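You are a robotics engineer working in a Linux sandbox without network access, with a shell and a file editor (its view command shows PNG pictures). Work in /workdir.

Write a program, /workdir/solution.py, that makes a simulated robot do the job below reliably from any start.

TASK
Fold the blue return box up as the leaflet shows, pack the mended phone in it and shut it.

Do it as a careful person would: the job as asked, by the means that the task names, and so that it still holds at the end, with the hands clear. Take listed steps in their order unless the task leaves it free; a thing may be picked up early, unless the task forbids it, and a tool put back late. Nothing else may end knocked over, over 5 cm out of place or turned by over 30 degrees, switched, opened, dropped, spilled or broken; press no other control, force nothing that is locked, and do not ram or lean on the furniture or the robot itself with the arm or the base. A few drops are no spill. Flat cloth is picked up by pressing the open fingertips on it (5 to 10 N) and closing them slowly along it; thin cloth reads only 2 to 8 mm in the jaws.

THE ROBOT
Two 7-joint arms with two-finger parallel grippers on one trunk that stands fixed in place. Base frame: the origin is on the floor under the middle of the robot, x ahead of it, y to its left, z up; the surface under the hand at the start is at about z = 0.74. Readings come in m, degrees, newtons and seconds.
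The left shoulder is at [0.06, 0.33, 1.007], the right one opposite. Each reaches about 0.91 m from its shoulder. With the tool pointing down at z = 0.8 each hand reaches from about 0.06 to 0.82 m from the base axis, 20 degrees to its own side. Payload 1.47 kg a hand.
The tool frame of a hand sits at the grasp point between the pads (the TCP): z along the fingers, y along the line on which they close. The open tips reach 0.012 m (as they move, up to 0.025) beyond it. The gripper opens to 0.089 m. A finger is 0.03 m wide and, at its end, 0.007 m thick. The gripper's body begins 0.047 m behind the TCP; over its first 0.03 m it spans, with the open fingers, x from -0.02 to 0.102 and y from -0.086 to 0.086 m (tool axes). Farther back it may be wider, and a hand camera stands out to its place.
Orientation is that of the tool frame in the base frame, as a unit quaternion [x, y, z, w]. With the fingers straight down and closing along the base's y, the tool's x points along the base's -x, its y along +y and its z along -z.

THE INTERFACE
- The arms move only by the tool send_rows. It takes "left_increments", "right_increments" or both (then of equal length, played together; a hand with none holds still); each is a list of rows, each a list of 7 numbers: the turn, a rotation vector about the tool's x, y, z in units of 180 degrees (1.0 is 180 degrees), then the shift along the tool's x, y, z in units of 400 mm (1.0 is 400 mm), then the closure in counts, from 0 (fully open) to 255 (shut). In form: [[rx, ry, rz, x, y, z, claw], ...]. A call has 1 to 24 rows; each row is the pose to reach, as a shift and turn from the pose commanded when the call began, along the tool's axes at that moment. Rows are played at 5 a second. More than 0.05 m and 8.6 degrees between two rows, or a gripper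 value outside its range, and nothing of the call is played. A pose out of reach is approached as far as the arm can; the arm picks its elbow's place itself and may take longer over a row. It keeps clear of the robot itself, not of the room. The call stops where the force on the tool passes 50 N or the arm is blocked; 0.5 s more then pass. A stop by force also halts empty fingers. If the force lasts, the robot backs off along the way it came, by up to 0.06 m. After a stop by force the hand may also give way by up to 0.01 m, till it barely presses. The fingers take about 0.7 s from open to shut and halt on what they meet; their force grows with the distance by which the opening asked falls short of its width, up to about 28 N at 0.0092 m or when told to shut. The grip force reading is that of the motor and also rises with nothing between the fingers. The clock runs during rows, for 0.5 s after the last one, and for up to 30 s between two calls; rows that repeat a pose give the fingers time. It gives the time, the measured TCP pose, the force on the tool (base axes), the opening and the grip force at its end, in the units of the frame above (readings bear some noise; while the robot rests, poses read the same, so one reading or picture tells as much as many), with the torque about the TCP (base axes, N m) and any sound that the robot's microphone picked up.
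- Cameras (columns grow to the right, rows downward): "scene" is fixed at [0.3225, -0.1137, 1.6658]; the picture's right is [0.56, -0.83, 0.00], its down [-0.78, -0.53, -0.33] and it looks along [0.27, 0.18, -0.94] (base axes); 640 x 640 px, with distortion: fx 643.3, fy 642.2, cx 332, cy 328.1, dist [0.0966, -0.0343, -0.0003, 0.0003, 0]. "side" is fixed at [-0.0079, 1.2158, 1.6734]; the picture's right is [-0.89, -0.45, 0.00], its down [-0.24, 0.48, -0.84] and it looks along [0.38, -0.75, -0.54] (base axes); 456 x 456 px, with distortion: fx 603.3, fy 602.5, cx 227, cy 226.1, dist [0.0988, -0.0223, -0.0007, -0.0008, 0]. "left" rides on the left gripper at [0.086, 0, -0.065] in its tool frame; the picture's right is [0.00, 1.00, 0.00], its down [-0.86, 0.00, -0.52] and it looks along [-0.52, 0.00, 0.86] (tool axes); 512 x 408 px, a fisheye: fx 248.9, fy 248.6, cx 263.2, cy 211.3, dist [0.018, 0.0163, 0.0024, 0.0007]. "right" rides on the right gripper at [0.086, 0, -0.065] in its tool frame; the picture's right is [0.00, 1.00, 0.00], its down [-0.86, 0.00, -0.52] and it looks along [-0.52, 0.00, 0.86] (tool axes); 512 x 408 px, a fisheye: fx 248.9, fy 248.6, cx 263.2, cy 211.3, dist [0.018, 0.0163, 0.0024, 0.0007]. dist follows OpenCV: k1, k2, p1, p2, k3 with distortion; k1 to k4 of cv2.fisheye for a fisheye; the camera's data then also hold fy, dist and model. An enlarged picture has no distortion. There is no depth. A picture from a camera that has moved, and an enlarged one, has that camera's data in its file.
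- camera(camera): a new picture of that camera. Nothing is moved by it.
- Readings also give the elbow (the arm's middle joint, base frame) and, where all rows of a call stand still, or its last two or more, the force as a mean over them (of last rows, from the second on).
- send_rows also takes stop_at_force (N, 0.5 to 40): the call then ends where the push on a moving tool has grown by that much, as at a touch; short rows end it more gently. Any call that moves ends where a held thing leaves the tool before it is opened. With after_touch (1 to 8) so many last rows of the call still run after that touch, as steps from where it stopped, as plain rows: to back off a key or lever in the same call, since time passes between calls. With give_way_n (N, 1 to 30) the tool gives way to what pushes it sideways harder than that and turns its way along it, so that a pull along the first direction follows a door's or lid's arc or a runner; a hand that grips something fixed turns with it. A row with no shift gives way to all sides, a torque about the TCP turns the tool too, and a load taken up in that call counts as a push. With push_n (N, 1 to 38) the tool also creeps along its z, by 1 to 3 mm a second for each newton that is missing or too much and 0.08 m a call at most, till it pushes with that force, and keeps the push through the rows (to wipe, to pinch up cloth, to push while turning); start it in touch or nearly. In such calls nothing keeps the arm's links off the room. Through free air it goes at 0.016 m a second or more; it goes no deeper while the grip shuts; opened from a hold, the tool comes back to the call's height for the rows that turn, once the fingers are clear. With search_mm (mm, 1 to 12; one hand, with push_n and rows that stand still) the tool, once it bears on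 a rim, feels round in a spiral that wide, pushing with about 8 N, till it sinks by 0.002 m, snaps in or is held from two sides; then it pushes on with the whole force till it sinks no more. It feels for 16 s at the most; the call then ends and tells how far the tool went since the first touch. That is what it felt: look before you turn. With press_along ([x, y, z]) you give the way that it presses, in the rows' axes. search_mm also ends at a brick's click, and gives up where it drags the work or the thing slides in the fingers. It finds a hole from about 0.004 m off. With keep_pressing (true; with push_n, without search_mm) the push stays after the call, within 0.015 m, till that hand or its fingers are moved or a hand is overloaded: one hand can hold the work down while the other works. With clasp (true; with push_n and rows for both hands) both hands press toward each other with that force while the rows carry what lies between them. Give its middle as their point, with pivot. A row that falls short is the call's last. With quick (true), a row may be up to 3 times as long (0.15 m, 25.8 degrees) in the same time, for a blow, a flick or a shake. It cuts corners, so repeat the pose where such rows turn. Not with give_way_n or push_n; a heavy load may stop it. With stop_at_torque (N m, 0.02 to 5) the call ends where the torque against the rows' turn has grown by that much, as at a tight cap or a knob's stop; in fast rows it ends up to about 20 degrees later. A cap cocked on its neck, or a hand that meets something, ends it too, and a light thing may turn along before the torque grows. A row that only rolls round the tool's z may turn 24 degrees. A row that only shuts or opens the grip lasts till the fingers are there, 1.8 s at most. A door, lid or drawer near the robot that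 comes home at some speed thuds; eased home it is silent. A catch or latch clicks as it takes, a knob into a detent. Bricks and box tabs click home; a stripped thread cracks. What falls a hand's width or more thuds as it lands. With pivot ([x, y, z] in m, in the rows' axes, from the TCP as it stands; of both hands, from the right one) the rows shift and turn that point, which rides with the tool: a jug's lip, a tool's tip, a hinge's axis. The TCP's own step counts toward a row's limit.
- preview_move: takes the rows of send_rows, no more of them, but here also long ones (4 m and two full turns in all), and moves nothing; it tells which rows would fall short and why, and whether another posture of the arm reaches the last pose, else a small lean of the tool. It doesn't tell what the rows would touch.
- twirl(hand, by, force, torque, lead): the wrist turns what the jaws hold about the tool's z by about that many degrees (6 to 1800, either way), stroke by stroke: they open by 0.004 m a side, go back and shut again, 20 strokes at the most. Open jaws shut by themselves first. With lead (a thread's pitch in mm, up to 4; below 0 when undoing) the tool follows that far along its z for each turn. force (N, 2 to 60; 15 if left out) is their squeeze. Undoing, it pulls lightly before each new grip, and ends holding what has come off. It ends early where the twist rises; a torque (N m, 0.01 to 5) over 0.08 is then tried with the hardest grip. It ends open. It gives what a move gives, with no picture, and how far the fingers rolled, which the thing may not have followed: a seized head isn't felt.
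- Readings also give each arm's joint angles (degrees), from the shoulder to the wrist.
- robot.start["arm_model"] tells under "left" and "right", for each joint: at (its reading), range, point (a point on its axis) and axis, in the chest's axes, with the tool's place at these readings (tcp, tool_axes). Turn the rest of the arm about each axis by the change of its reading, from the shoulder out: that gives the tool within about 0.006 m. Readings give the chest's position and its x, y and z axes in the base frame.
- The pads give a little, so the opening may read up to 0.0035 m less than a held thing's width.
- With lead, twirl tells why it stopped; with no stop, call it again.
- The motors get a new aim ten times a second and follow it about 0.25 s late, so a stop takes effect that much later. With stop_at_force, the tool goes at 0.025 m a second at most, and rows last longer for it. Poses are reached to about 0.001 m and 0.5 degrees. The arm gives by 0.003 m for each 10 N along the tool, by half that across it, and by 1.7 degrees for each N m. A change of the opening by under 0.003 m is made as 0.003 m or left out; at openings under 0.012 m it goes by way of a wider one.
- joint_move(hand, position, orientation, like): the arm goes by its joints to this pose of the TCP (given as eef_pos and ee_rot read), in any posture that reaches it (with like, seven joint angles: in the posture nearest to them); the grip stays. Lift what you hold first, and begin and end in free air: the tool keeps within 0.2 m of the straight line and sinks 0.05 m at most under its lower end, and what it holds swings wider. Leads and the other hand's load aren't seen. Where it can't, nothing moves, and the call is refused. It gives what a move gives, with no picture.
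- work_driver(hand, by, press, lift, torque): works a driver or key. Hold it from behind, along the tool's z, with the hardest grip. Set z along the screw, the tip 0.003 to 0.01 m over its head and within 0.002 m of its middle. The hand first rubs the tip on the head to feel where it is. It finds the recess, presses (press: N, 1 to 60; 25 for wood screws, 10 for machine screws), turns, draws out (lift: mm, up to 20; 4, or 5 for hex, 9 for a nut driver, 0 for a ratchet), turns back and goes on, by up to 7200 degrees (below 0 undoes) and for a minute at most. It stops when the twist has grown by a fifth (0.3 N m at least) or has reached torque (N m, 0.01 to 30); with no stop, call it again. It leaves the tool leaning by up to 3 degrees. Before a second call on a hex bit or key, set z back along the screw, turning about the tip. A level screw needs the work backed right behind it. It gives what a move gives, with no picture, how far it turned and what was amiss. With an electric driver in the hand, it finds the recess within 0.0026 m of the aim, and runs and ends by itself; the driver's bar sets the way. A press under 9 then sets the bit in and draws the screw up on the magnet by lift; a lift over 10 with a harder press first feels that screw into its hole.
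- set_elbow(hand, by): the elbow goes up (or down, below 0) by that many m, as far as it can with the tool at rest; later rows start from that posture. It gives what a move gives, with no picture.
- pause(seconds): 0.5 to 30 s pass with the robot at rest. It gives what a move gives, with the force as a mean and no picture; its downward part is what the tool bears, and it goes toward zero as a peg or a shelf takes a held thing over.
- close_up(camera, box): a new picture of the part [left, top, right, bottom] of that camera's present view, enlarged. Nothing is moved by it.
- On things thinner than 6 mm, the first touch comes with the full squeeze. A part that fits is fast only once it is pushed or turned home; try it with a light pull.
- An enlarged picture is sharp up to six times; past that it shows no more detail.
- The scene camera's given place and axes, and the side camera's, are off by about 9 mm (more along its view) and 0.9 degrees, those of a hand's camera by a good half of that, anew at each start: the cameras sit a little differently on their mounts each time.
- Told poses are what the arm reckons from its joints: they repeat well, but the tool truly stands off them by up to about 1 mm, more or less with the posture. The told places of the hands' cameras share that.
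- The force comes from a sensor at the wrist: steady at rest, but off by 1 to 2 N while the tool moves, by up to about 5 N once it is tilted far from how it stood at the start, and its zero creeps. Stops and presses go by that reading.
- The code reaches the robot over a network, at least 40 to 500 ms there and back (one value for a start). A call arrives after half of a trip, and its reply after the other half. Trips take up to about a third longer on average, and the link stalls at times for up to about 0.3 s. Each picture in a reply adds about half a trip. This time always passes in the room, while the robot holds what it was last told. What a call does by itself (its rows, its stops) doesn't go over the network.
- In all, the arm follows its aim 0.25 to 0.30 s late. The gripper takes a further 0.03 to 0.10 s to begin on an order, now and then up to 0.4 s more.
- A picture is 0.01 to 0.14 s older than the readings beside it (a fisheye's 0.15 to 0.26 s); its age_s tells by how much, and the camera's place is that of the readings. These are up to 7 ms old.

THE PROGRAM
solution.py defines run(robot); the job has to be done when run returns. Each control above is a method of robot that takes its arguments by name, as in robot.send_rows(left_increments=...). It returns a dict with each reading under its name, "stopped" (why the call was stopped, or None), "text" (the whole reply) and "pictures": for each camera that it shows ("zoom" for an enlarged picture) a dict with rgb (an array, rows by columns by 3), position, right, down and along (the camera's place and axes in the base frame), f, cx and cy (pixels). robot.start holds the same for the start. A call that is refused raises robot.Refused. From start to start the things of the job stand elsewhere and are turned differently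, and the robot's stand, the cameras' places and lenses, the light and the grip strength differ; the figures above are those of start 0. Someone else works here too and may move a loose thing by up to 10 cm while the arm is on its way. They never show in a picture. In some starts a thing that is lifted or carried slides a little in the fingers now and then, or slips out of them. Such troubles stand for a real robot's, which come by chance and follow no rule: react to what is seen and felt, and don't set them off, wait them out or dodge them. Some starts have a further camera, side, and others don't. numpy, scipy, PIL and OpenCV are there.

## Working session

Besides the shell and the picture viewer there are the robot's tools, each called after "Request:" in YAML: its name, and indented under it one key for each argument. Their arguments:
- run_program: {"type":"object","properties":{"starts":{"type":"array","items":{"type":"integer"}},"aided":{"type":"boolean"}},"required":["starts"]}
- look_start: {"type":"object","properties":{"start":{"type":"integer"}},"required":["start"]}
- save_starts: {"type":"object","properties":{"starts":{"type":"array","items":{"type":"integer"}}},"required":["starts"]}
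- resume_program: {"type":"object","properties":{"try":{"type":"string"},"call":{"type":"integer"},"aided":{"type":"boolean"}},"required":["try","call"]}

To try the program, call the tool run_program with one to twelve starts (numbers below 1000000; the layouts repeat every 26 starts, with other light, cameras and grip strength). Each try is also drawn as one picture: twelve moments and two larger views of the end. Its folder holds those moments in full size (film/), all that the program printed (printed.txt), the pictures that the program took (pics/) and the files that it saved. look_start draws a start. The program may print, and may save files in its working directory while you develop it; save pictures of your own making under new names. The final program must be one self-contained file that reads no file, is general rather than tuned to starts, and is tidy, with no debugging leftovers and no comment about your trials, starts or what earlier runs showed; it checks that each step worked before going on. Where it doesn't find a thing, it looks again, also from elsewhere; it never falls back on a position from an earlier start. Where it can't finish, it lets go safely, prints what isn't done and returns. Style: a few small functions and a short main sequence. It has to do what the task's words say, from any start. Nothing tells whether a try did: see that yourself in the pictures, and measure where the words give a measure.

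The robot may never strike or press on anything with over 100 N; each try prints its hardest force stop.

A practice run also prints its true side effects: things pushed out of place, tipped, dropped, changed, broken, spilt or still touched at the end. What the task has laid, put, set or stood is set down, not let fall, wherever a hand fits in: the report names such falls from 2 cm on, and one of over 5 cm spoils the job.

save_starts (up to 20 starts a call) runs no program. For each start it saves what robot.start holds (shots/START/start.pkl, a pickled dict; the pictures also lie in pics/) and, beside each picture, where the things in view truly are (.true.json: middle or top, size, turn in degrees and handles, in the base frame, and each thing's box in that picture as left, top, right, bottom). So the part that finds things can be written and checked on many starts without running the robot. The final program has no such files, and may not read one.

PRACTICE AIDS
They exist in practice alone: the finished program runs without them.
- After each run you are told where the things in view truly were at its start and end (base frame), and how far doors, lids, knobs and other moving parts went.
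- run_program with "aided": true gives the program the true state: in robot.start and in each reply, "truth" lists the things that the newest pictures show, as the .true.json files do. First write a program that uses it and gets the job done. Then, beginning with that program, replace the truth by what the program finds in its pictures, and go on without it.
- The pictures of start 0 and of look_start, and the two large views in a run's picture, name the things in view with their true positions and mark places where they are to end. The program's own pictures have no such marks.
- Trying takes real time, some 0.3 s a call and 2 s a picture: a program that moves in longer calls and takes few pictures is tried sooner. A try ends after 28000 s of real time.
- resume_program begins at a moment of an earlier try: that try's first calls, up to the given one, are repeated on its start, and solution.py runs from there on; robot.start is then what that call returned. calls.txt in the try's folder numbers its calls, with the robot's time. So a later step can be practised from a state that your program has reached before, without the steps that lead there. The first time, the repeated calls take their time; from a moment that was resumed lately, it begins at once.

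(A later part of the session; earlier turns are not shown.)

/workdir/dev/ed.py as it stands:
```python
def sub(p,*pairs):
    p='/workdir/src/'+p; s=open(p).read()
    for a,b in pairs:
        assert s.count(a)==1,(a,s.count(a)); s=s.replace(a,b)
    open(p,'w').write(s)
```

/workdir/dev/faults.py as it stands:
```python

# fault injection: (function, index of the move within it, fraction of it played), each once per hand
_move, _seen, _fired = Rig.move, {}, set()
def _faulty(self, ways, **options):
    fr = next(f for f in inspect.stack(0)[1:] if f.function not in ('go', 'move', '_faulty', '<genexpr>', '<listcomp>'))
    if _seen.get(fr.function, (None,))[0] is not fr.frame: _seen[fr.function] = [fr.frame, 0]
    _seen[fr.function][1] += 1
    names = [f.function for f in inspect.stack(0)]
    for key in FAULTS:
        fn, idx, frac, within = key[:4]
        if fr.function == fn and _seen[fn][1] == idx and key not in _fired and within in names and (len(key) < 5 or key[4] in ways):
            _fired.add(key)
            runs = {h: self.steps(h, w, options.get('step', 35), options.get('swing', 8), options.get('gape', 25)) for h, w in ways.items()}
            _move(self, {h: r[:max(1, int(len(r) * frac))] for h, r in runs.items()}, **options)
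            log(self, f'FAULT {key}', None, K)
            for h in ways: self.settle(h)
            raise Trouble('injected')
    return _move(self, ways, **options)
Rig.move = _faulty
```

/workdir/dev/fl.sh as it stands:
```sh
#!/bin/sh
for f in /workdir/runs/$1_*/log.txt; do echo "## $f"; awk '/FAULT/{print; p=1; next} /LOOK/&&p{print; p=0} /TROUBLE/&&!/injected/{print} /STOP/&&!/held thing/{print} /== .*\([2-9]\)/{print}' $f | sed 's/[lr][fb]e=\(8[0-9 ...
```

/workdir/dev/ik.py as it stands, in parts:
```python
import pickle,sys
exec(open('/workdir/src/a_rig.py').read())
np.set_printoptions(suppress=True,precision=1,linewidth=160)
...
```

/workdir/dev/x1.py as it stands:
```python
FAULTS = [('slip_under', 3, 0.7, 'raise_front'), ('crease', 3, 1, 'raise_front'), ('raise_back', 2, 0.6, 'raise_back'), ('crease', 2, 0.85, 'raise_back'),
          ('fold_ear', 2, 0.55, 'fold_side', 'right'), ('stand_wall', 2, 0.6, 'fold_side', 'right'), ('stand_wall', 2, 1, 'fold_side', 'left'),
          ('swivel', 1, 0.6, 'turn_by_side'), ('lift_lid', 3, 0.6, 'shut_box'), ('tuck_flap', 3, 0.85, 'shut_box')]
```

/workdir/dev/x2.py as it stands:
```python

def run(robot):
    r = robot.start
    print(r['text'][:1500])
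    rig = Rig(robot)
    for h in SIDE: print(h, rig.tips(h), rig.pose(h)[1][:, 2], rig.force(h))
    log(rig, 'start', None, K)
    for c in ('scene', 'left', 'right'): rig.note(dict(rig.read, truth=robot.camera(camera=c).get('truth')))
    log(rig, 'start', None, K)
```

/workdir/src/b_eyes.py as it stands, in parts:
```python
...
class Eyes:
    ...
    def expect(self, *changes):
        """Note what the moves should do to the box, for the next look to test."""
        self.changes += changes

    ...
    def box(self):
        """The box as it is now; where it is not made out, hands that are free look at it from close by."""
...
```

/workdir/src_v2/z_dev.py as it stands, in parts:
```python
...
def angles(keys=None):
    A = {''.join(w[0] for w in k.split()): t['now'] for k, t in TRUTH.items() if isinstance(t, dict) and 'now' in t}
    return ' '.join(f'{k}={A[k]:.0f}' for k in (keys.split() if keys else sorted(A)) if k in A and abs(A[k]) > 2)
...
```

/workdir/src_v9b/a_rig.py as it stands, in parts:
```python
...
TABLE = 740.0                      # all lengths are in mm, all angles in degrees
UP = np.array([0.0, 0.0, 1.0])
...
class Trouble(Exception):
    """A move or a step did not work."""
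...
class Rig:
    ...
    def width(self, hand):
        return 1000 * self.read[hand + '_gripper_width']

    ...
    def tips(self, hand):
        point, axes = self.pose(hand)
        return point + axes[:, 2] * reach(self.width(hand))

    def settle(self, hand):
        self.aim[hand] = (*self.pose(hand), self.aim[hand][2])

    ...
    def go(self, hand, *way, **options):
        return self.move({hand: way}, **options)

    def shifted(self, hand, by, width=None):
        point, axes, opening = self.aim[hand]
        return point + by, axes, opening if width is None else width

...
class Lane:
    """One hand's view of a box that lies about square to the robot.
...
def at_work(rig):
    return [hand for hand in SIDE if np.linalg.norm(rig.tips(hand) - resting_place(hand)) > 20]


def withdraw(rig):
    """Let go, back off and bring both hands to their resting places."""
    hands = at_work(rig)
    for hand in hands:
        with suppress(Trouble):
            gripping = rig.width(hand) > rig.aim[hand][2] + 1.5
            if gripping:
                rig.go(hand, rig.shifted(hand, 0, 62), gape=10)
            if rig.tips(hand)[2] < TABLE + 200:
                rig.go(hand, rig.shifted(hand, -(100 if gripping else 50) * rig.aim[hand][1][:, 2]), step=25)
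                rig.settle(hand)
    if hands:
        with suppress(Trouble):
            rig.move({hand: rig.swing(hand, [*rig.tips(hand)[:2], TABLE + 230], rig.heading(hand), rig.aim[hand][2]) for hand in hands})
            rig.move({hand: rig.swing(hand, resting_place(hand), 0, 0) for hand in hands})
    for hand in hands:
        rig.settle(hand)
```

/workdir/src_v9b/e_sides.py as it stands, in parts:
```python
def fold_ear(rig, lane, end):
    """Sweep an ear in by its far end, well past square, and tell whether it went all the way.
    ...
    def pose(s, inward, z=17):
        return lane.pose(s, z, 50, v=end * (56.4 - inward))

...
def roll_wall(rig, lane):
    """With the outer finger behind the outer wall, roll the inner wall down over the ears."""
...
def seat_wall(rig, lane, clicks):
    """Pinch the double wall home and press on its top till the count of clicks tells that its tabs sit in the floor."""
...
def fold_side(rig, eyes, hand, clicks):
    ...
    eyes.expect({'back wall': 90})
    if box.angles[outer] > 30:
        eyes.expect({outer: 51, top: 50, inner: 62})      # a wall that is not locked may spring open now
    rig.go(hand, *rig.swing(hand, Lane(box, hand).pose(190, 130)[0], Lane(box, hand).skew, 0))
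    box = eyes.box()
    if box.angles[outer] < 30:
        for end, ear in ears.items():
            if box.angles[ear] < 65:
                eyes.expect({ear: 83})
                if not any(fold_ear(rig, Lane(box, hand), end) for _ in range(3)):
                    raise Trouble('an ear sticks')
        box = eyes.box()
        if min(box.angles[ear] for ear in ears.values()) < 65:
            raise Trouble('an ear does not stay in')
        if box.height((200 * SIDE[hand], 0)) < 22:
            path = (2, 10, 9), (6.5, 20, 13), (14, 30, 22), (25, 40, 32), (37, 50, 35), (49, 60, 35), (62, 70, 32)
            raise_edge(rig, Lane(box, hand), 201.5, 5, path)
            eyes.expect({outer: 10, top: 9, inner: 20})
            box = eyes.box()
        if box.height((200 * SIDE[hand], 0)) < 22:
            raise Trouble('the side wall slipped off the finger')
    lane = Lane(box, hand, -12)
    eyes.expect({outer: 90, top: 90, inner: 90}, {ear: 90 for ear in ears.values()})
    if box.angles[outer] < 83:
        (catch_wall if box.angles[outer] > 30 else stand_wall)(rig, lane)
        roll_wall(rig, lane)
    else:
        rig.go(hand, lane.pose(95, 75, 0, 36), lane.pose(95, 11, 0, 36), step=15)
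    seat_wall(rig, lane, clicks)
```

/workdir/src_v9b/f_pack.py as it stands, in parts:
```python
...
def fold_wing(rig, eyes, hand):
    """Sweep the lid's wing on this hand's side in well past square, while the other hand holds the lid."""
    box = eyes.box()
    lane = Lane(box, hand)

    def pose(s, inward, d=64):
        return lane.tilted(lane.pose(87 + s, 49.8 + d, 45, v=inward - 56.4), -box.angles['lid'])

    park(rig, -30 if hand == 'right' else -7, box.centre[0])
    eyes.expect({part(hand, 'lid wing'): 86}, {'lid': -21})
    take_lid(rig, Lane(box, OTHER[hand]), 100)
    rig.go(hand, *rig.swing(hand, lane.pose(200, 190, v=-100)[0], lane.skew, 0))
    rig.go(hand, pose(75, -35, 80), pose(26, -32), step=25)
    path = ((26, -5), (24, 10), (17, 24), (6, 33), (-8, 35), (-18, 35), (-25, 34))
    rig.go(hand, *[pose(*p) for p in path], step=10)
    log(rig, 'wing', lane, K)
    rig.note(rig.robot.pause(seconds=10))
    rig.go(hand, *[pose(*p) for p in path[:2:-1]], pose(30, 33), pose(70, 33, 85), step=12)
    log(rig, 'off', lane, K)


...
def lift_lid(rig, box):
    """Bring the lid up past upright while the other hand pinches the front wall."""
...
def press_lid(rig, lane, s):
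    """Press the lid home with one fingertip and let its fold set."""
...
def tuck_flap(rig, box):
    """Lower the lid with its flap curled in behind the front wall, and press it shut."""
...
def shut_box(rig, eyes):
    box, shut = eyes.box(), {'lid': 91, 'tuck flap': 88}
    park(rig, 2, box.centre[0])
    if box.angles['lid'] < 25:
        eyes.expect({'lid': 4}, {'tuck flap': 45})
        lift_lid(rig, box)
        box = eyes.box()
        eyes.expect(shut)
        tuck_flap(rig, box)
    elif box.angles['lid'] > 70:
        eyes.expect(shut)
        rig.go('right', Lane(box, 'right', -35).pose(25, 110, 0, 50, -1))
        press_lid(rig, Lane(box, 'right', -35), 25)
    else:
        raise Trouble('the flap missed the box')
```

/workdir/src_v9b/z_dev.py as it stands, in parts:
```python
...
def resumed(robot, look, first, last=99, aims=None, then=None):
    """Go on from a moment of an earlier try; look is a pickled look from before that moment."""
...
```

View /workdir/dev/v.png

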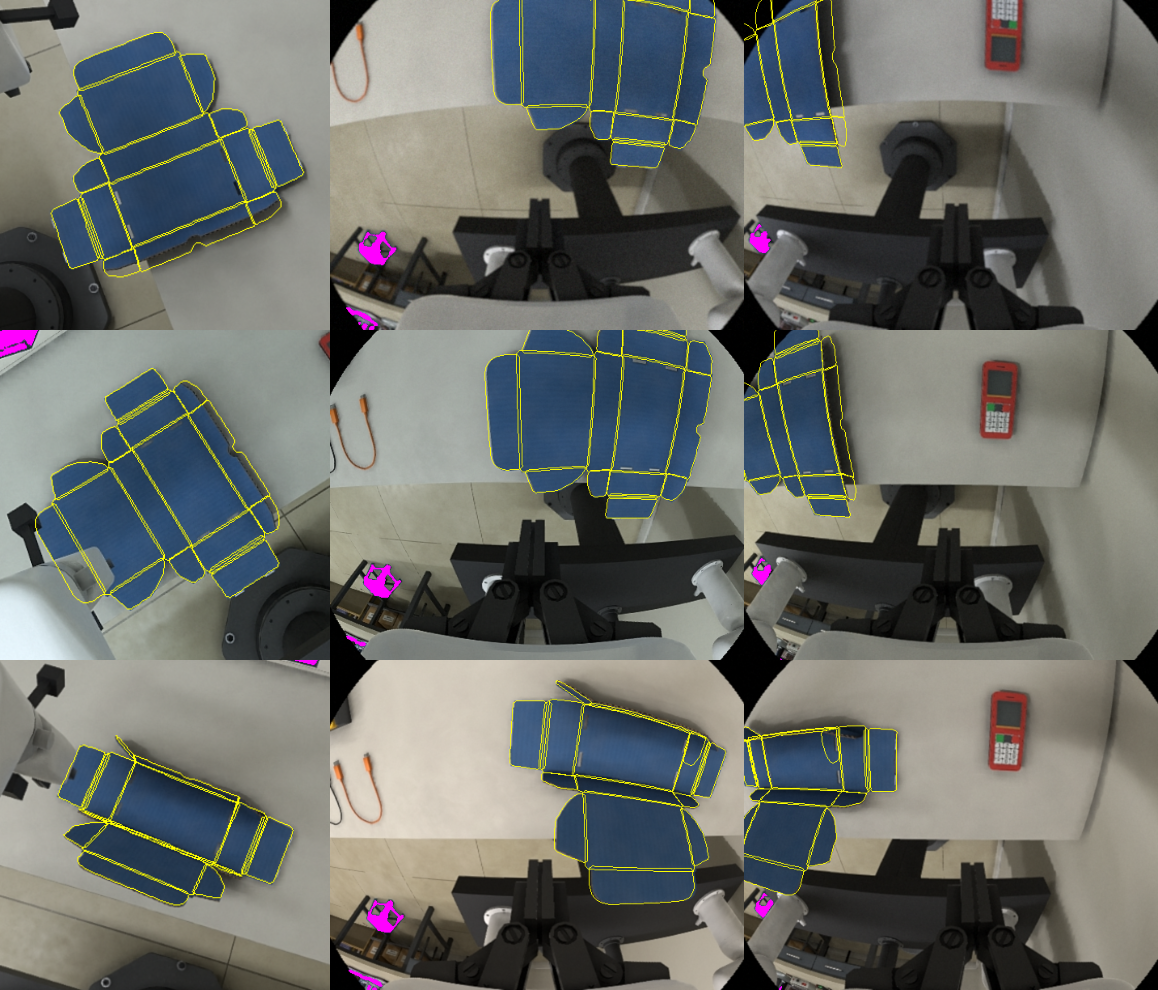

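```bash
cd /workdir && cp src_v9b/b_eyes.py src/ && python3 - <<'E'
exec(open('dev/ed.py').read())
sub('e_sides.py',
('''                eyes.expect({ear: 83})
                if not any(fold_ear(rig, Lane(box, hand), end) for _ in range(3)):
                    raise Trouble('an ear sticks')
''','''                if not any(fold_ear(rig, Lane(box, hand), end) for _ in range(3)):
                    raise Trouble('an ear sticks')
                eyes.expect({ear: 83})
'''),
('''    eyes.expect({outer: 90, top: 90, inner: 90}, {ear: 90 for ear in ears.values()})
    if box.angles[outer] < 83:
        (catch_wall if box.angles[outer] > 30 else stand_wall)(rig, lane)
        roll_wall(rig, lane)
    else:
        rig.go(hand, lane.pose(95, 75, 0, 36), lane.pose(95, 11, 0, 36), step=15)
    seat_wall(rig, lane, clicks)
''','''    if box.angles[outer] > 83:
        rig.go(hand, lane.pose(95, 75, 0, 36), lane.pose(95, 11, 0, 36), step=15)
    else:
        eyes.expect({outer: 45, top: 45, inner: 12})
        (catch_wall if box.angles[outer] > 30 and box.angles[top] + box.angles[inner] > 50 else stand_wall)(rig, lane)
        eyes.expect({outer: 90, top: 90, inner: 90}, {ear: 90 for ear in ears.values()})
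        roll_wall(rig, lane)
    seat_wall(rig, lane, clicks)
'''))
E
grep -h -A12 "FAULT ('stand_wall\|FAULT ('roll_wall" runs/124_*/log.txt | grep "FAULT\|LOOK\|catch s=8" | cut -c1-190
```

```text
509s FAULT ('stand_wall', 3, 1, 'fold_side', 'right') [569,68,90] fw=88 bw=90 l=-20 lfe=90 lbe=90 low=91 lwt=79 liw=20 rfe=-28
522s LOOK41 0.54 [565,75,90] fw=85 bw=81 l=-20 lfe=91 lbe=94 low=53 lwt=38 liw=68 rfe=-29 | err (0.4,-2.5,0.1) lfe=91/84 lbe=94/85 lwt=38/56 liw=68/20
541s LOOK42 0.59 [568,80,90] fw=86 bw=90 l=-20 lfe=91 lbe=94 low=48 lwt=41 liw=36 rfe=-28 | err (0.9,1.3,0.1) lfe=91/84 lbe=94/86 lwt=41/56 liw=36/20
551s catch s=85.3 z=55.8 w=43 F=(1.8,-0.1,1.1) [567,79,90] fw=86 bw=90 l=-20 lfe=87 lbe=88 low=73 lwt=75 liw=23 rfe=-28
674s FAULT ('roll_wall', 2, 1, 'fold_side', 'left') [567,81,91] fw=88 bw=89 l=-20 lfe=90 lbe=90 low=90 lwt=87 liw=94 rfe=90 rbe=90 row=90 rwt=99 riw=30
686s LOOK47 0.62 [568,81,91] fw=89 bw=88 l=-18 lfe=90 lbe=90 low=85 lwt=53 liw=70 rfe=88 rbe=89 row=54 rwt=37 riw=31 | err (2.2,1.4,0.0) lwt=53/87 liw=70/92 rwt=37/56 riw=31/12
698s LOOK48 0.59 [568,80,91] fw=88 bw=89 l=-19 lfe=90 lbe=90 low=90 lwt=53 liw=70 rfe=88 rbe=89 row=50 rwt=36 riw=34 | err (1.6,-1.2,0.2) lwt=53/87 liw=70/94 rwt=36/56 riw=34/12
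708s catch s=85.7 z=56.4 w=42 F=(2.0,0.7,0.2) [566,80,91] fw=89 bw=89 l=-20 lfe=90 lbe=90 low=90 lwt=87 liw=94 rfe=88 rbe=88 row=74 rwt=79 riw=15
484s FAULT ('stand_wall', 3, 1, 'fold_side', 'right') [505,66,90] fw=88 bw=90 l=-21 lfe=90 lbe=91 low=91 lwt=98 liw=14 rfe=-32
497s LOOK37 0.53 [503,72,91] fw=90 bw=79 l=-22 lfe=88 lbe=87 low=52 lwt=46 liw=58 rfe=-33 | err (3.5,0.5,1.0) lwt=46/56 liw=58/12
517s LOOK38 0.63 [504,76,92] fw=88 bw=91 l=-22 lfe=88 lbe=87 low=49 lwt=37 liw=37 rfe=-32 | err (-0.2,2.3,0.5) lwt=37/56 liw=37/12
526s catch s=86.1 z=56.5 w=44 F=(0.4,-0.2,0.8) [504,74,92] fw=87 bw=90 l=-21 lfe=88 lbe=88 low=75 lwt=78 liw=15 rfe=-32
651s FAULT ('roll_wall', 2, 1, 'fold_side', 'left') [505,76,92] fw=88 bw=90 l=-21 lfe=90 lbe=90 low=90 lwt=86 liw=95 rfe=90 rbe=90 row=90 rwt=99 riw=30
662s LOOK43 0.65 [507,77,92] fw=90 bw=89 l=-20 lfe=90 lbe=91 low=88 lwt=90 liw=88 rfe=92 rbe=90 row=53 rwt=36 riw=34 | err (3.2,1.2,0.0) liw=88/94 rfe=92/86 rwt=36/57 riw=34/12
675s LOOK44 0.62 [505,78,92] fw=89 bw=90 l=-21 lfe=90 lbe=91 low=90 lwt=90 liw=88 rfe=92 rbe=90 row=48 rwt=41 riw=33 | err (0.2,-0.6,0.1) liw=88/95 rfe=92/86 rwt=41/57 riw=33/12
684s catch s=84.4 z=56.4 w=43 F=(0.5,0.0,0.6) [505,79,92] fw=89 bw=90 l=-21 lfe=90 lbe=90 low=90 lwt=86 liw=95 rfe=88 rbe=89 row=76 rwt=78 riw=15
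```

```bash
cd /workdir && python3 - <<'E'
exec(open('dev/ed.py').read())
sub('a_rig.py',
('''    """Let go, back off and bring both hands to their resting places."""
    hands = at_work(rig)
    for hand in hands:
        with suppress(Trouble):
            gripping = rig.width(hand) > rig.aim[hand][2] + 1.5
            if gripping:
                rig.go(hand, rig.shifted(hand, 0, 62), gape=10)
            if rig.tips(hand)[2] < TABLE + 200:
                rig.go(hand, rig.shifted(hand, -(100 if gripping else 50) * rig.aim[hand][1][:, 2]), step=25)
                rig.settle(hand)
''','''    """Let go, back off and bring both hands to their resting places; a hand that grips the box lets go last."""
    gripping = {hand: rig.width(hand) > rig.aim[hand][2] + 1.5 for hand in at_work(rig)}
    hands = sorted(gripping, key=gripping.get)
    for hand in hands:
        with suppress(Trouble):
            if gripping[hand]:
                rig.go(hand, rig.shifted(hand, 0, 62), gape=10)
            if rig.tips(hand)[2] < TABLE + 200:
                rig.go(hand, rig.shifted(hand, -(100 if gripping[hand] else 50) * rig.aim[hand][1][:, 2]), step=25)
                rig.settle(hand)
            if not gripping[hand] and any(gripping.values()):
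                rig.go(hand, rig.shifted(hand, UP * max(TABLE + 150 - rig.tips(hand)[2], 0)))
'''))
open('dev/x1.py','w').write('''FAULTS = [('fold_ear', 2, 0.55, 'fold_side', 'right'), ('stand_wall', 2, 0.6, 'fold_side', 'right'), ('stand_wall', 2, 1, 'fold_side', 'left'),
          ('swivel', 1, 0.6, 'turn_by_side'), ('lift_lid', 3, 0.6, 'shut_box'), ('tuck_flap', 3, 0.85, 'shut_box')]
''')
E
./mk.sh dev/faults.py dev/x1.py
```

```text
(no output)
```

Request:
run_program:
  starts: [226,227]
  aided: true

```text
start 226: the program ran to its end; ended at 955 s after 623 calls; force stops 0; side effects: none; picture: runs/126_start226/film.png
truly, at the start (base frame, m): blue return box middle [0.489, -0.018, 0.741], turned 134.0 degrees; mended phone middle [0.581, -0.238, 0.748], turned 122.0 degrees; blue return box inside top [0.486, -0.021, 0.743], turned 134.0 degrees; blue return box left lid wing middle [0.444, -0.205, 0.741], turned to 0.0 degrees (shut 90.0, open 0.0); blue return box lid middle [0.373, -0.128, 0.741], turned to -0.0 degrees (shut 90.0, open 0.0); blue return box tuck flap middle [0.319, -0.18, 0.741], turned to -0.0 degrees (shut 90.0, open 0.0); blue return box right wall top middle [0.385, 0.09, 0.741], turned to 0.0 degrees (shut 90.0, open 0.0); blue return box right inner wall middle [0.367, 0.11, 0.741], turned to 0.0 degrees (shut 90.0, open 0.0); blue return box right outer wall middle [0.404, 0.07, 0.741], turned to 0.0 degrees (shut 90.0, open 0.0); blue return box left back ear middle [0.514, -0.159, 0.741], turned to 0.0 degrees (shut 90.0, open 0.0); blue return box right back ear middle [0.349, 0.013, 0.741], turned to 0.0 degrees (shut 90.0, open 0.0); blue return box right front ear middle [0.464, 0.123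, 0.741], turned to -0.0 degrees (shut 90.0, open 0.0); blue return box back wall middle [0.43, -0.074, 0.741], turned to -0.0 degrees (shut 90.0, open 0.0); blue return box right lid wing middle [0.3, -0.054, 0.741], turned to 0.0 degrees (shut 90.0, open 0.0); blue return box left outer wall middle [0.573, -0.107, 0.741], turned to -0.0 degrees (shut 90.0, open 0.0); blue return box left wall top middle [0.592, -0.127, 0.741], turned to 0.0 degrees (shut 90.0, open 0.0)
truly, at the end (base frame, m): blue return box middle [0.471, -0.007, 0.741], turned 1.0 degrees; mended phone middle [0.473, -0.005, 0.751], turned 91.0 degrees; blue return box inside top [0.471, -0.003, 0.743], turned 1.0 degrees; blue return box tuck flap middle [0.471, -0.031, 0.877], turned to 69.6 degrees (shut 90.0, open 0.0); blue return box lid middle [0.471, 0.018, 0.836], turned to 31.3 degrees (shut 90.0, open 0.0); blue return box front wall middle [0.471, -0.064, 0.765], turned to 90.0 degrees (shut 90.0, open 0.0); blue return box left lid wing middle [0.383, 0.002, 0.828], turned to 87.6 degrees (shut 90.0, open 0.0); blue return box back wall middle [0.47, 0.049, 0.766], turned to 91.3 degrees (shut 90.0, open 0.0); blue return box right lid wing middle [0.558, 0.004, 0.828], turned to 87.8 degrees (shut 90.0, open 0.0); blue return box left front ear middle [0.376, -0.04, 0.764], turned to 89.5 degrees (shut 90.0, open 0.0); blue return box left wall top middle [0.376, -0.008, 0.79], turned to 86.0 degrees (shut 90.0, open 0.0); blue return box left back ear middle [0.375, 0.023, 0.764], turned to 89.5 degrees (shut 90.0, open 0.0); blue return box right front ear middle [0.566, -0.038, 0.764], turned to 89.5 degrees (shut 90.0, open 0.0); blue return box right wall top middle [0.566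, -0.007, 0.789], turned to 92.4 degrees (shut 90.0, open 0.0); blue return box left inner wall middle [0.379, -0.008, 0.766], turned to 93.1 degrees (shut 90.0, open 0.0); blue return box left outer wall middle [0.372, -0.008, 0.766], turned to 89.4 degrees (shut 90.0, open 0.0)
truly, parts that move: blue return box left lid wing turns from 90 (shut) to 0 (open) degrees: 0 at the start, 0 to 147.4 on the way, 87.6 at the end; blue return box lid turns from 90 (shut) to 0 (open) degrees: -0 at the start, -65 to 61.8 on the way, 31.3 at the end; blue return box tuck flap turns from 90 (shut) to 0 (open) degrees: -0 at the start, -0.5 to 122.4 on the way, 69.6 at the end; blue return box right wall top turns from 90 (shut) to 0 (open) degrees: 0 at the start, 0 to 99.4 on the way, 92.4 at the end; blue return box right inner wall turns from 90 (shut) to 0 (open) degrees: 0 at the start, 0 to 110 on the way, 86.7 at the end; blue return box right outer wall turns from 90 (shut) to 0 (open) degrees: 0 at the start, 0 to 90.6 on the way, 89.4 at the end; blue return box left back ear turns from 90 (shut) to 0 (open) degrees: 0 at the start, -2 to 145.6 on the way, 89.5 at the end; blue return box right back ear turns from 90 (shut) to 0 (open) degrees: 0 at the start, -2 to 144.6 on the way, 89.5 at the end
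Not done: shutting the box (the flap missed the box) and all that comes after it

start 227: the program ran to its end; ended at 1071 s after 636 calls; force stops 0; side effects: none; picture: runs/126_start227/film.png
truly, at the start (base frame, m): blue return box middle [0.439, -0.015, 0.741], turned -131.0 degrees; mended phone middle [0.414, -0.251, 0.748], turned -118.0 degrees; blue return box inside top [0.442, -0.018, 0.743], turned -131.0 degrees; blue return box left outer wall middle [0.519, 0.078, 0.741], turned to 0.0 degrees (shut 90.0, open 0.0); blue return box left wall top middle [0.537, 0.099, 0.741], turned to 0.0 degrees (shut 90.0, open 0.0); blue return box left inner wall middle [0.554, 0.119, 0.741], turned to 0.0 degrees (shut 90.0, open 0.0); blue return box left front ear middle [0.457, 0.127, 0.741], turned to -0.0 degrees (shut 90.0, open 0.0); blue return box right lid wing middle [0.494, -0.199, 0.741], turned to 0.0 degrees (shut 90.0, open 0.0); blue return box left back ear middle [0.577, 0.024, 0.741], turned to 0.0 degrees (shut 90.0, open 0.0); blue return box right back ear middle [0.422, -0.157, 0.741], turned to 0.0 degrees (shut 90.0, open 0.0); blue return box front wall middle [0.378, 0.037, 0.741], turned to 0.0 degrees (shut 90.0, open 0.0); blue return box back wall middle [0.501, -0.067, 0.741], turned to -0.0 degrees (shut 90.0, open 0.0); blue return box left lid wing middle [0.63, -0.04, 0.741], turned to 0.0 degrees (shut 90.0, open 0.0); blue return box right inner wall middle [0.324, -0.149, 0.741], turned to 0.0 degrees (shut 90.0, open 0.0); leaflet middle [0.782, 0.013, 0.873], turned -93.0 degrees; blue return box right wall top middle [0.342, -0.129, 0.741], turned to 0.0 degrees (shut 90.0, open 0.0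)
truly, at the end (base frame, m): blue return box middle [0.485, -0.004, 0.741], turned 1.0 degrees; mended phone middle [0.489, -0.005, 0.751], turned -88.0 degrees; blue return box inside top [0.485, 0.0, 0.743], turned 1.0 degrees; blue return box tuck flap middle [0.485, -0.027, 0.88], turned to 65.3 degrees (shut 90.0, open 0.0); blue return box lid middle [0.484, 0.022, 0.836], turned to 30.6 degrees (shut 90.0, open 0.0); blue return box left lid wing middle [0.397, 0.005, 0.829], turned to 87.0 degrees (shut 90.0, open 0.0); blue return box front wall middle [0.486, -0.06, 0.765], turned to 90.2 degrees (shut 90.0, open 0.0); blue return box back wall middle [0.484, 0.052, 0.766], turned to 91.3 degrees (shut 90.0, open 0.0); blue return box right lid wing middle [0.572, 0.008, 0.829], turned to 87.5 degrees (shut 90.0, open 0.0); blue return box left front ear middle [0.39, -0.037, 0.764], turned to 89.5 degrees (shut 90.0, open 0.0); blue return box left wall top middle [0.39, -0.006, 0.79], turned to 86.7 degrees (shut 90.0, open 0.0); blue return box left back ear middle [0.389, 0.026, 0.764], turned to 89.5 degrees (shut 90.0, open 0.0); blue return box left inner wall middle [0.394, -0.006, 0.766], turned to 92.4 degrees (shut 90.0, open 0.0); blue return box left outer wall middle [0.386, -0.006, 0.766], turned to 89.4 degrees (shut 90.0, open 0.0); blue return box right front ear middle [0.581, -0.034, 0.764], turned to 89.5 degrees (shut 90.0, open 0.0); blue return box right back ear middle [0.58, 0.029, 0.764], turned to 89.5 degrees (shut 90.0, open 0.0)
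truly, parts that move: blue return box left outer wall turns from 90 (shut) to 0 (open) degrees: 0 at the start, 0 to 90.8 on the way, 89.4 at the end; blue return box left wall top turns from 90 (shut) to 0 (open) degrees: 0 at the start, 0 to 98.3 on the way, 86.7 at the end; blue return box left inner wall turns from 90 (shut) to 0 (open) degrees: 0 at the start, 0 to 110.1 on the way, 92.4 at the end; blue return box left front ear turns from 90 (shut) to 0 (open) degrees: -0 at the start, -27.9 to 142.7 on the way, 89.5 at the end; blue return box right lid wing turns from 90 (shut) to 0 (open) degrees: 0 at the start, 0 to 147 on the way, 87.5 at the end; blue return box left back ear turns from 90 (shut) to 0 (open) degrees: 0 at the start, -8.4 to 146.4 on the way, 89.5 at the end; blue return box right back ear turns from 90 (shut) to 0 (open) degrees: 0 at the start, -8.4 to 141.6 on the way, 89.5 at the end; blue return box front wall turns from 90 (shut) to 0 (open) degrees: 0 at the start, 0 to 146.6 on the way, 90.2 at the end
Not done: shutting the box (the flap missed the box) and all that comes after it
```

```bash
cd /workdir && dev/fl.sh 126; for s in 226 227; do sed -n '/== packing/,$p' runs/126_start$s/log.txt | sed 's/[lr][fb]e=\(8[0-9]\|9[01]\|-[0-9]*\) //g; s/[lr]\(ow\|wt\|iw\)=\(8[4-9]\|9[0-6]\) //g' | cut -c1-150 | head -20; done
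```

```text
## /workdir/runs/126_start226/log.txt
362s FAULT ('fold_ear', 2, 0.55, 'fold_side', 'right') [466,65,88] fw=88 bw=90 l=-19 lfe=41 rfe=-14
374s LOOK36 0.60 [468,67,89] fw=87 bw=77 l=-20 | err (0.1,1.3,0.3) lfe=-14/17
444s FAULT ('stand_wall', 2, 0.6, 'fold_side', 'right') [471,69,89] fw=84 bw=90 l=-18 low=36 lwt=19 liw=42 rfe=-13
459s LOOK40 0.56 [472,68,88] fw=83 bw=79 l=-20 low=12 lwt=15 liw=17 | err (0.1,0.1,0.5) lwt=15/8 liw=17/23
524s == locking a side wall (3) 
591s FAULT ('stand_wall', 2, 1, 'fold_side', 'left') [475,70,89] fw=88 bw=89 l=-19 row=82 rwt=36 riw=11
602s LOOK46 0.59 [476,72,89] fw=88 bw=90 l=-19 rfe=75 row=34 rwt=23 riw=14 | err (0.1,1.3,0.3) rfe=75/85 riw=14/7
662s == locking a side wall (2) 
810s FAULT ('swivel', 1, 0.6, 'turn_by_side') [472,32,38] fw=90 bw=89 l=-37 tf=53 llw=88 rlw=88
820s LOOK52 0.58 [472,33,38] fw=88 bw=91 l=-36 tf=28 llw=91 rwt=54 rlw=91 | err (1.4,2.4,-0.4) tf=28/53 lwt=93/86 rfe=84/90 rwt=54/92
843s == turning the box back (2) 
891s FAULT ('lift_lid', 3, 0.6, 'shut_box') [471,-1,0] fw=90 bw=90 l=-21 tf=53 llw=88 rlw=88
903s LOOK61 0.63 [472,-1,0] fw=91 bw=89 l=-28 tf=51 llw=87 rwt=56 rlw=89 | err (0.7,0.0,0.4) lwt=92/86 rwt=56/92
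939s FAULT ('tuck_flap', 3, 0.85, 'shut_box') [473,5,0] fw=90 bw=92 l=62 tf=122 llw=88 rlw=88
947s LOOK63 0.67 [472,-7,1] fw=90 bw=90 l=34 tf=80 llw=91 rwt=56 rlw=89 | err (1.2,0.1,-0.5) tf=80/70 lwt=92/86 rwt=56/92
950s TROUBLE the flap missed the box [471,-7,1] fw=90 bw=91 l=31 tf=70 llw=88 rlw=88
953s TROUBLE the flap missed the box [471,-7,1] fw=90 bw=91 l=31 tf=70 llw=88 rlw=88
## /workdir/runs/126_start227/log.txt
415s FAULT ('fold_ear', 2, 0.55, 'fold_side', 'right') [489,61,88] fw=87 bw=90 l=-22 lfe=39 rfe=-13
429s LOOK38 0.63 [494,62,89] fw=88 bw=78 l=-21 | err (4.0,0.1,-0.1) lfe=-13/16
510s FAULT ('stand_wall', 2, 0.6, 'fold_side', 'right') [495,63,89] fw=85 bw=90 l=-22 low=37 lwt=15 liw=40 rfe=-13
525s LOOK42 0.62 [499,62,88] fw=84 bw=82 l=-24 low=12 lwt=16 liw=18 | err (2.6,-0.9,-0.1) lwt=16/7 liw=18/24
594s == locking a side wall (3) 
671s FAULT ('stand_wall', 2, 1, 'fold_side', 'left') [500,64,88] fw=88 bw=89 l=-22 row=83 rwt=32 riw=13
684s LOOK48 0.64 [504,66,88] fw=89 bw=89 l=-22 lwt=81 row=39 rwt=18 riw=13 | err (3.6,1.7,0.4) lbe=82/90 lwt=81/89 rfe=81/86
747s == locking a side wall (2) 
904s FAULT ('swivel', 1, 0.6, 'turn_by_side') [497,33,37] fw=90 bw=90 l=-38 tf=52 llw=87 rlw=87
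915s LOOK54 0.68 [499,33,37] fw=88 bw=87 l=-32 tf=49 lwt=81 llw=94 rlw=87 | err (3.0,-0.3,-0.0) l=-32/-38 lbe=84/90 lwt=81/87 llw=94/87
942s == turning the box back (2) 
997s FAULT ('lift_lid', 3, 0.6, 'shut_box') [485,0,0] fw=90 bw=90 l=-22 tf=52 llw=87 rlw=87
1010s LOOK63 0.56 [488,1,1] fw=89 bw=91 l=-31 tf=55 lwt=81 llw=93 rlw=87 | err (3.1,0.5,0.5) lbe=83/90 low=84/89 lwt=81/87 llw=93/87
1051s FAULT ('tuck_flap', 3, 0.85, 'shut_box') [487,3,-1] fw=90 bw=92 l=62 tf=119 llw=88 rlw=88
1060s LOOK65 0.65 [488,-5,1] fw=89 bw=91 l=32 tf=65 low=83 lwt=81 llw=96 rlw=88 | err (2.8,-1.0,-0.3) lbe=83/90 low=83/89 lwt=81/87 llw=96/87
1064s TROUBLE the flap missed the box [485,-4,1] fw=90 bw=91 l=31 tf=65 llw=87 rlw=88
1068s TROUBLE the flap missed the box [485,-4,1] fw=90 bw=91 l=31 tf=65 llw=87 rlw=88
879s == packing the phone (1) 
888s front pinched s=55.3 z=20.1 w=3 F=(2.1,-1.9,6.3) [470,-1,0] fw=90 bw=89 l=-36 tf=53 llw=88 rlw=88
891s FAULT ('lift_lid', 3, 0.6, 'shut_box') [471,-1,0] fw=90 bw=90 l=-21 tf=53 llw=88 rlw=88
891s TROUBLE injected [471,-1,0] fw=90 bw=90 l=-21 tf=53 llw=88 rlw=88
903s LOOK61 0.63 [472,-1,0] fw=91 bw=89 l=-28 tf=51 llw=87 rwt=56 rlw=89 | err (0.7,0.0,0.4) lwt=92/86 rwt=56/92
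912s front pinched s=55.4 z=20.6 w=3 F=(1.8,-2.5,7.1) [471,0,0] fw=90 bw=90 l=-30 tf=53 llw=88 rlw=88
916s lid s=29.2 z=128.7 w=0 F=(10.6,-0.5,4.9) [474,-3,0] fw=88 bw=92 l=17 tf=41 llw=88 rlw=88
927s lid up s=89.8 z=36.1 w=0 F=(-0.3,-0.1,0.1) [472,0,0] fw=90 bw=91 l=4 tf=48 llw=88 rlw=88
928s LOOK62 0.61 [473,1,1] fw=90 bw=89 l=9 tf=47 llw=92 rwt=56 rlw=89 | err (0.9,1.3,0.5) lwt=92/86 rwt=56/92
939s FAULT ('tuck_flap', 3, 0.85, 'shut_box') [473,5,0] fw=90 bw=92 l=62 tf=122 llw=88 rlw=88
939s TROUBLE injected [473,5,0] fw=90 bw=92 l=62 tf=122 llw=88 rlw=88
  STOP stopped in row 2 (right hand): the held thing left the too
947s LOOK63 0.67 [472,-7,1] fw=90 bw=90 l=34 tf=80 llw=91 rwt=56 rlw=89 | err (1.2,0.1,-0.5) tf=80/70 lwt=92/86 rwt=56/92
950s TROUBLE the flap missed the box [471,-7,1] fw=90 bw=91 l=31 tf=70 llw=88 rlw=88
951s LOOK64 0.65 [472,-7,0] fw=90 bw=90 l=34 tf=80 llw=91 rwt=56 rlw=89 | err (1.1,-0.1,-0.5) tf=80/70 lwt=93/86 rwt=56/92
953s TROUBLE the flap missed the box [471,-7,1] fw=90 bw=91 l=31 tf=70 llw=88 rlw=88
954s LOOK65 0.64 [472,-7,0] fw=90 bw=90 l=34 tf=80 llw=91 rwt=56 rlw=89 | err (1.1,-0.1,-0.5) tf=80/70 lwt=93/86 rwt=56/92
Not done: shutting the box (the flap missed the box) and all that comes after it
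984s == packing the phone (1) 
994s front pinched s=56.1 z=20.4 w=3 F=(1.3,-1.4,6.5) [485,0,0] fw=90 bw=90 l=-38 tf=52 llw=87 rlw=87
997s FAULT ('lift_lid', 3, 0.6, 'shut_box') [485,0,0] fw=90 bw=90 l=-22 tf=52 llw=87 rlw=87
997s TROUBLE injected [485,0,0] fw=90 bw=90 l=-22 tf=52 llw=87 rlw=87
1010s LOOK63 0.56 [488,1,1] fw=89 bw=91 l=-31 tf=55 lwt=81 llw=93 rlw=87 | err (3.1,0.5,0.5) lbe=83/90 low=84/89 lwt=81/87 llw=93/87
1020s front pinched s=57.0 z=19.7 w=3 F=(0.2,0.4,3.5) [486,0,0] fw=90 bw=90 l=-30 tf=52 llw=87 rlw=87
1025s lid s=29.1 z=129.6 w=0 F=(10.2,-2.2,7.6) [487,-2,0] fw=88 bw=92 l=17 tf=42 llw=87 rlw=87
1037s lid up s=90.0 z=36.8 w=0 F=(0.6,-1.5,2.4) [486,-1,0] fw=90 bw=91 l=4 tf=48 llw=87 rlw=87
1038s LOOK64 0.58 [488,-0,0] fw=90 bw=90 l=6 tf=43 lwt=81 llw=92 rlw=87 | err (2.3,0.6,0.3) tf=43/48 lbe=83/90 low=84/89 lwt=81/87 llw=92/87
1051s FAULT ('tuck_flap', 3, 0.85, 'shut_box') [487,3,-1] fw=90 bw=92 l=62 tf=119 llw=88 rlw=88
1051s TROUBLE injected [487,3,-1] fw=90 bw=92 l=62 tf=119 llw=88 rlw=88
  STOP stopped in row 2 (right hand): the held thing left the too
1060s LOOK65 0.65 [488,-5,1] fw=89 bw=91 l=32 tf=65 low=83 lwt=81 llw=96 rlw=88 | err (2.8,-1.0,-0.3) lbe=83/90 low=83/89 lwt=81/87 llw=96/87
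1064s TROUBLE the flap missed the box [485,-4,1] fw=90 bw=91 l=31 tf=65 llw=87 rlw=88
1065s LOOK66 0.65 [488,-5,1] fw=87 bw=92 l=32 tf=66 low=83 lwt=81 llw=97 rlw=87 | err (2.7,-0.8,-0.3) lbe=83/90 low=83/89 lwt=81/87 llw=97/87
1068s TROUBLE the flap missed the box [485,-4,1] fw=90 bw=91 l=31 tf=65 llw=87 rlw=88
1070s LOOK67 0.65 [488,-5,1] fw=89 bw=92 l=32 tf=65 low=83 lwt=81 llw=96 rlw=87 | err (2.8,-0.7,-0.3) lbe=83/90 low=83/89 lwt=81/87 llw=96/87
Not done: shutting the box (the flap missed the box) and all that comes after it
```

```bash
cd /workdir && python3 - <<'E'
exec(open('dev/ed.py').read())
sub('f_pack.py',
('''    if box.angles['lid'] < 25:
        eyes.expect({'lid': 4}, {'tuck flap': 45})
        lift_lid(rig, box)
        box = eyes.box()
        eyes.expect(shut)
        tuck_flap(rig, box)
    elif box.angles['lid'] > 70:
        eyes.expect(shut)
        rig.go('right', Lane(box, 'right', -35).pose(25, 110, 0, 50, -1))
        press_lid(rig, Lane(box, 'right', -35), 25)
    else:
        raise Trouble('the flap missed the box')
''','''    if box.angles['lid'] < 0:
        eyes.expect({'lid': 4}, {'tuck flap': 45})
        lift_lid(rig, box)
    else:
        rig.go('left', Lane(box, 'left').pose(110, 120, 40), Lane(box, 'left').pose(90, 36, 40), step=20)
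    box = eyes.box()
    eyes.expect({'lid': 91, 'tuck flap': 88})
    if box.angles['lid'] < 70:
        tuck_flap(rig, box)
    else:
        rig.go('right', Lane(box, 'right', -35).pose(25, 110, 0, 50, -1))
        press_lid(rig, Lane(box, 'right', -35), 25)
'''),
("    box, shut = eyes.box(), {'lid': 91, 'tuck flap': 88}\n","    box = eyes.box()\n"))
open('dev/x2.py','w').write('''
def run(robot):
    resumed(robot, '/workdir/runs/126_start226/look064.pkl', 12)
''')
E
./mk.sh dev/x2.py; grep -n " 94[5-9]\.\| 95[0-1]\." runs/126_start226/calls.txt | cut -c1-100 | head -12
```

```text
607:607 945.6 s send_rows
608:608 946.7 s pause
609:609 946.7 s camera
610:610 946.9 s camera
611:611 946.9 s camera
612:612 948.7 s joint_move
613:613 949.6 s joint_move
614:614 950.7 s pause
615:615 950.7 s camera
616:616 950.8 s camera
617:617 950.9 s camera
```

```bash
cd /workdir && sed -i "s/if box.angles\['lid'\] < 0:/if box.angles['lid'] < 25:/" src/f_pack.py && ./mk.sh dev/x2.py && tail -18 src/f_pack.py
```

```text
    press_lid(rig, right, s + 3)


def shut_box(rig, eyes):
    box = eyes.box()
    park(rig, 2, box.centre[0])
    if box.angles['lid'] < 25:
        eyes.expect({'lid': 4}, {'tuck flap': 45})
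        lift_lid(rig, box)
    else:
        rig.go('left', Lane(box, 'left').pose(110, 120, 40), Lane(box, 'left').pose(90, 36, 40), step=20)
    box = eyes.box()
    eyes.expect({'lid': 91, 'tuck flap': 88})
    if box.angles['lid'] < 70:
        tuck_flap(rig, box)
    else:
        rig.go('right', Lane(box, 'right', -35).pose(25, 110, 0, 50, -1))
        press_lid(rig, Lane(box, 'right', -35), 25)
```

Request:
resume_program:
  try: "126_start226"
  call: 611
  aided: true

```text
start 226: the program ran to its end; ended at 1139 s after 99 calls; force stops 0; side effects: none; picture: runs/127_start226/film.png
truly, at the start (base frame, m): blue return box middle [0.489, -0.018, 0.741], turned 134.0 degrees; mended phone middle [0.581, -0.238, 0.748], turned 122.0 degrees; blue return box inside top [0.486, -0.021, 0.743], turned 134.0 degrees; blue return box left lid wing middle [0.444, -0.205, 0.741], turned to 0.0 degrees (shut 90.0, open 0.0); blue return box lid middle [0.373, -0.128, 0.741], turned to -0.0 degrees (shut 90.0, open 0.0); blue return box tuck flap middle [0.319, -0.18, 0.741], turned to -0.0 degrees (shut 90.0, open 0.0); blue return box right wall top middle [0.385, 0.09, 0.741], turned to 0.0 degrees (shut 90.0, open 0.0); blue return box right inner wall middle [0.367, 0.11, 0.741], turned to 0.0 degrees (shut 90.0, open 0.0); blue return box right outer wall middle [0.404, 0.07, 0.741], turned to 0.0 degrees (shut 90.0, open 0.0); blue return box left back ear middle [0.514, -0.159, 0.741], turned to 0.0 degrees (shut 90.0, open 0.0); blue return box right back ear middle [0.349, 0.013, 0.741], turned to 0.0 degrees (shut 90.0, open 0.0); blue return box right front ear middle [0.464, 0.123, 0.741], turned to -0.0 degrees (shut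 90.0, open 0.0); blue return box back wall middle [0.43, -0.074, 0.741], turned to -0.0 degrees (shut 90.0, open 0.0); blue return box right lid wing middle [0.3, -0.054, 0.741], turned to 0.0 degrees (shut 90.0, open 0.0); blue return box left outer wall middle [0.573, -0.107, 0.741], turned to -0.0 degrees (shut 90.0, open 0.0); blue return box left wall top middle [0.592, -0.127, 0.741], turned to 0.0 degrees (shut 90.0, open 0.0)
truly, at the end (base frame, m): blue return box middle [0.465, -0.02, 0.741], turned 9.0 degrees; mended phone middle [0.47, -0.02, 0.751], turned 101.0 degrees; blue return box inside top [0.464, -0.016, 0.743], turned 9.0 degrees; blue return box tuck flap middle [0.473, -0.072, 0.845], turned to 57.8 degrees (shut 90.0, open 0.0); blue return box front wall middle [0.473, -0.076, 0.765], turned to 90.7 degrees (shut 90.0, open 0.0); blue return box left lid wing middle [0.378, -0.034, 0.808], turned to 87.2 degrees (shut 90.0, open 0.0); blue return box lid middle [0.463, -0.01, 0.821], turned to 53.3 degrees (shut 90.0, open 0.0); blue return box left front ear middle [0.376, -0.065, 0.764], turned to 89.5 degrees (shut 90.0, open 0.0); blue return box left wall top middle [0.371, -0.034, 0.79], turned to 83.3 degrees (shut 90.0, open 0.0); blue return box back wall middle [0.457, 0.035, 0.766], turned to 91.4 degrees (shut 90.0, open 0.0); blue return box right lid wing middle [0.552, -0.008, 0.808], turned to 88.6 degrees (shut 90.0, open 0.0); blue return box left inner wall middle [0.375, -0.034, 0.767], turned to 95.7 degrees (shut 90.0, open 0.0); blue return box left outer wall middle [0.368, -0.035, 0.766], turned to 89.4 degrees (shut 90.0, open 0.0); blue return box right front ear middle [0.564, -0.037, 0.764], turned to 89.5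 degrees (shut 90.0, open 0.0); blue return box right wall top middle [0.559, -0.006, 0.789], turned to 92.8 degrees (shut 90.0, open 0.0); blue return box right back ear middle [0.554, 0.025, 0.764], turned to 89.5 degrees (shut 90.0, open 0.0)
truly, parts that move: blue return box left lid wing turns from 90 (shut) to 0 (open) degrees: 0 at the start, 0 to 144.6 on the way, 87.2 at the end; blue return box lid turns from 90 (shut) to 0 (open) degrees: -0 at the start, -64.9 to 86 on the way, 53.3 at the end; blue return box tuck flap turns from 90 (shut) to 0 (open) degrees: -0 at the start, -0.6 to 117.1 on the way, 57.8 at the end; blue return box right wall top turns from 90 (shut) to 0 (open) degrees: 0 at the start, 0 to 100.6 on the way, 92.8 at the end; blue return box right inner wall turns from 90 (shut) to 0 (open) degrees: 0 at the start, 0 to 109.8 on the way, 86.3 at the end; blue return box right outer wall turns from 90 (shut) to 0 (open) degrees: 0 at the start, 0 to 90.6 on the way, 89.4 at the end; blue return box left back ear turns from 90 (shut) to 0 (open) degrees: 0 at the start, -0.9 to 144.3 on the way, 89.5 at the end; blue return box right back ear turns from 90 (shut) to 0 (open) degrees: 0 at the start, -1.6 to 145.4 on the way, 89.5 at the end
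Not done: shutting the box (it did not hold) and all that comes after it
```

```bash
cd /workdir; cat runs/127_start226/log.txt | sed 's/[lr][fb]e=\(8[0-9]\|9[01]\|-[0-9]*\) //g; s/[lr]\(ow\|wt\|iw\)=\(8[2-9]\|9[0-6]\) //g' | cut -c1-150 | head -20; grep -h "tucked\|s press \|s shut" runs/121_*/log.txt | sed 's/[lr][fb]e=\(8[0-9]\|9[01]\|-[0-9]*\) //g; s/[lr]\(ow\|wt\|iw\)=\(8[2-9]\|9[0-6]\) //g' | cut -c1-150 | head -6
```

```text
948s LOOK0 0.68 [471,0,2] fw=90 bw=90 l=34 tf=79 llw=91 rwt=56 rlw=89 | err (1.6,0.1,-0.3) tf=79/66 low=87/0 lwt=92/83 liw=90/96 llw=91/86 row=90/0 rw
955s LOOK1 0.75 [470,1,2] fw=89 bw=91 l=32 tf=78 llw=92 rwt=56 rlw=89 | err (1.1,1.4,-0.3) tf=78/66 lwt=93/83 liw=90/96 llw=92/86 rwt=56/93
967s tucked s=53.6 z=56.9 w=37 F=(2.5,0.3,1.5) [470,5,1] fw=91 bw=92 l=81 tf=73 llw=88 rlw=89
971s press s=16.0 z=51.3 w=52 F=(-3.2,-0.6,9.7) [470,-4,2] fw=91 bw=92 l=86 tf=50 llw=88 rlw=89
988s shut s=20.7 z=69.9 w=50 F=(0.1,0.4,1.1) [469,-5,2] fw=91 bw=92 l=73 tf=52 llw=88 rlw=89
995s LOOK2 0.72 [471,-5,2] fw=89 bw=90 l=57 tf=60 llw=91 rwt=56 rlw=88 | err (1.8,0.8,0.2) tf=60/55 lwt=93/83 liw=90/96 rwt=56/93
1002s LOOK3 0.80 [470,-4,2] fw=89 bw=91 l=54 tf=59 llw=91 rwt=56 rlw=88 | err (1.1,1.9,0.2) lwt=93/83 liw=90/96 rwt=56/93
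1014s tucked s=50.5 z=58.0 w=36 F=(0.2,-0.4,1.5) [469,-7,3] fw=91 bw=92 l=85 tf=54 llw=88 rlw=89
1018s press s=13.4 z=52.6 w=52 F=(-0.8,-1.2,11.0) [468,-9,4] fw=91 bw=92 l=85 tf=54 llw=88 rlw=89
  STOP stopped in row 3 (right hand): the held thing left the too
1036s shut s=19.2 z=70.2 w=49 F=(0.8,-0.2,0.7) [468,-9,4] fw=91 bw=92 l=73 tf=56 llw=88 rlw=89
1043s LOOK4 0.68 [470,-9,4] fw=89 bw=90 l=57 tf=61 llw=91 rwt=56 rlw=88 | err (1.7,-0.1,0.1) lwt=93/83 liw=90/96 rwt=56/93
1050s LOOK5 0.80 [469,-8,4] fw=89 bw=91 l=55 tf=61 llw=91 rwt=56 rlw=88 | err (0.9,1.1,0.1) lwt=93/83 liw=90/96 rwt=56/93
1062s tucked s=52.6 z=57.8 w=36 F=(0.1,-0.0,2.1) [468,-12,5] fw=91 bw=92 l=85 tf=55 llw=88 rlw=89
1066s press s=16.2 z=52.4 w=52 F=(-0.8,-1.7,12.0) [467,-15,7] fw=91 bw=92 l=86 tf=53 llw=88 rlw=89
  STOP stopped in row 3 (right hand): the held thing left the too
1084s shut s=20.5 z=69.6 w=50 F=(0.7,0.3,0.6) [466,-15,7] fw=91 bw=92 l=74 tf=56 llw=88 rlw=89
1091s LOOK6 0.68 [467,-15,6] fw=89 bw=89 l=58 tf=60 llw=91 rwt=56 rlw=88 | err (1.4,0.3,-0.6) lwt=93/83 liw=90/96 rwt=56/93
1098s LOOK7 0.77 [467,-14,7] fw=89 bw=90 l=55 tf=60 llw=91 rwt=56 rlw=88 | err (0.9,1.4,-0.5) lwt=93/83 liw=90/96 rwt=56/93
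1110s tucked s=50.6 z=58.0 w=36 F=(-0.2,-0.3,2.0) [466,-17,7] fw=91 bw=92 l=85 tf=56 llw=88 rlw=89
1020s tucked s=52.3 z=59.7 w=39 F=(1.6,-1.0,3.6) [503,13,0] fw=90 bw=92 l=75 tf=101 llw=88 rlw=88
1026s press s=16.3 z=47.7 w=50 F=(1.1,-1.0,2.6) [503,11,1] fw=89 bw=91 l=91 tf=88 llw=89 rlw=89
1043s shut s=16.6 z=69.9 w=50 F=(0.4,-0.7,-1.0) [503,11,1] fw=89 bw=91 l=91 tf=88 llw=89 rlw=89
824s tucked s=51.0 z=59.1 w=37 F=(1.0,-0.4,4.3) [469,7,0] fw=90 bw=92 l=76 tf=100 llw=89 rlw=88
828s press s=16.8 z=47.8 w=51 F=(0.2,1.0,3.4) [468,5,1] fw=89 bw=91 l=91 tf=88 llw=89 rlw=89
846s shut s=17.4 z=69.9 w=50 F=(-0.5,0.0,-0.3) [468,5,1] fw=89 bw=91 l=91 tf=88 llw=89 rlw=89
```

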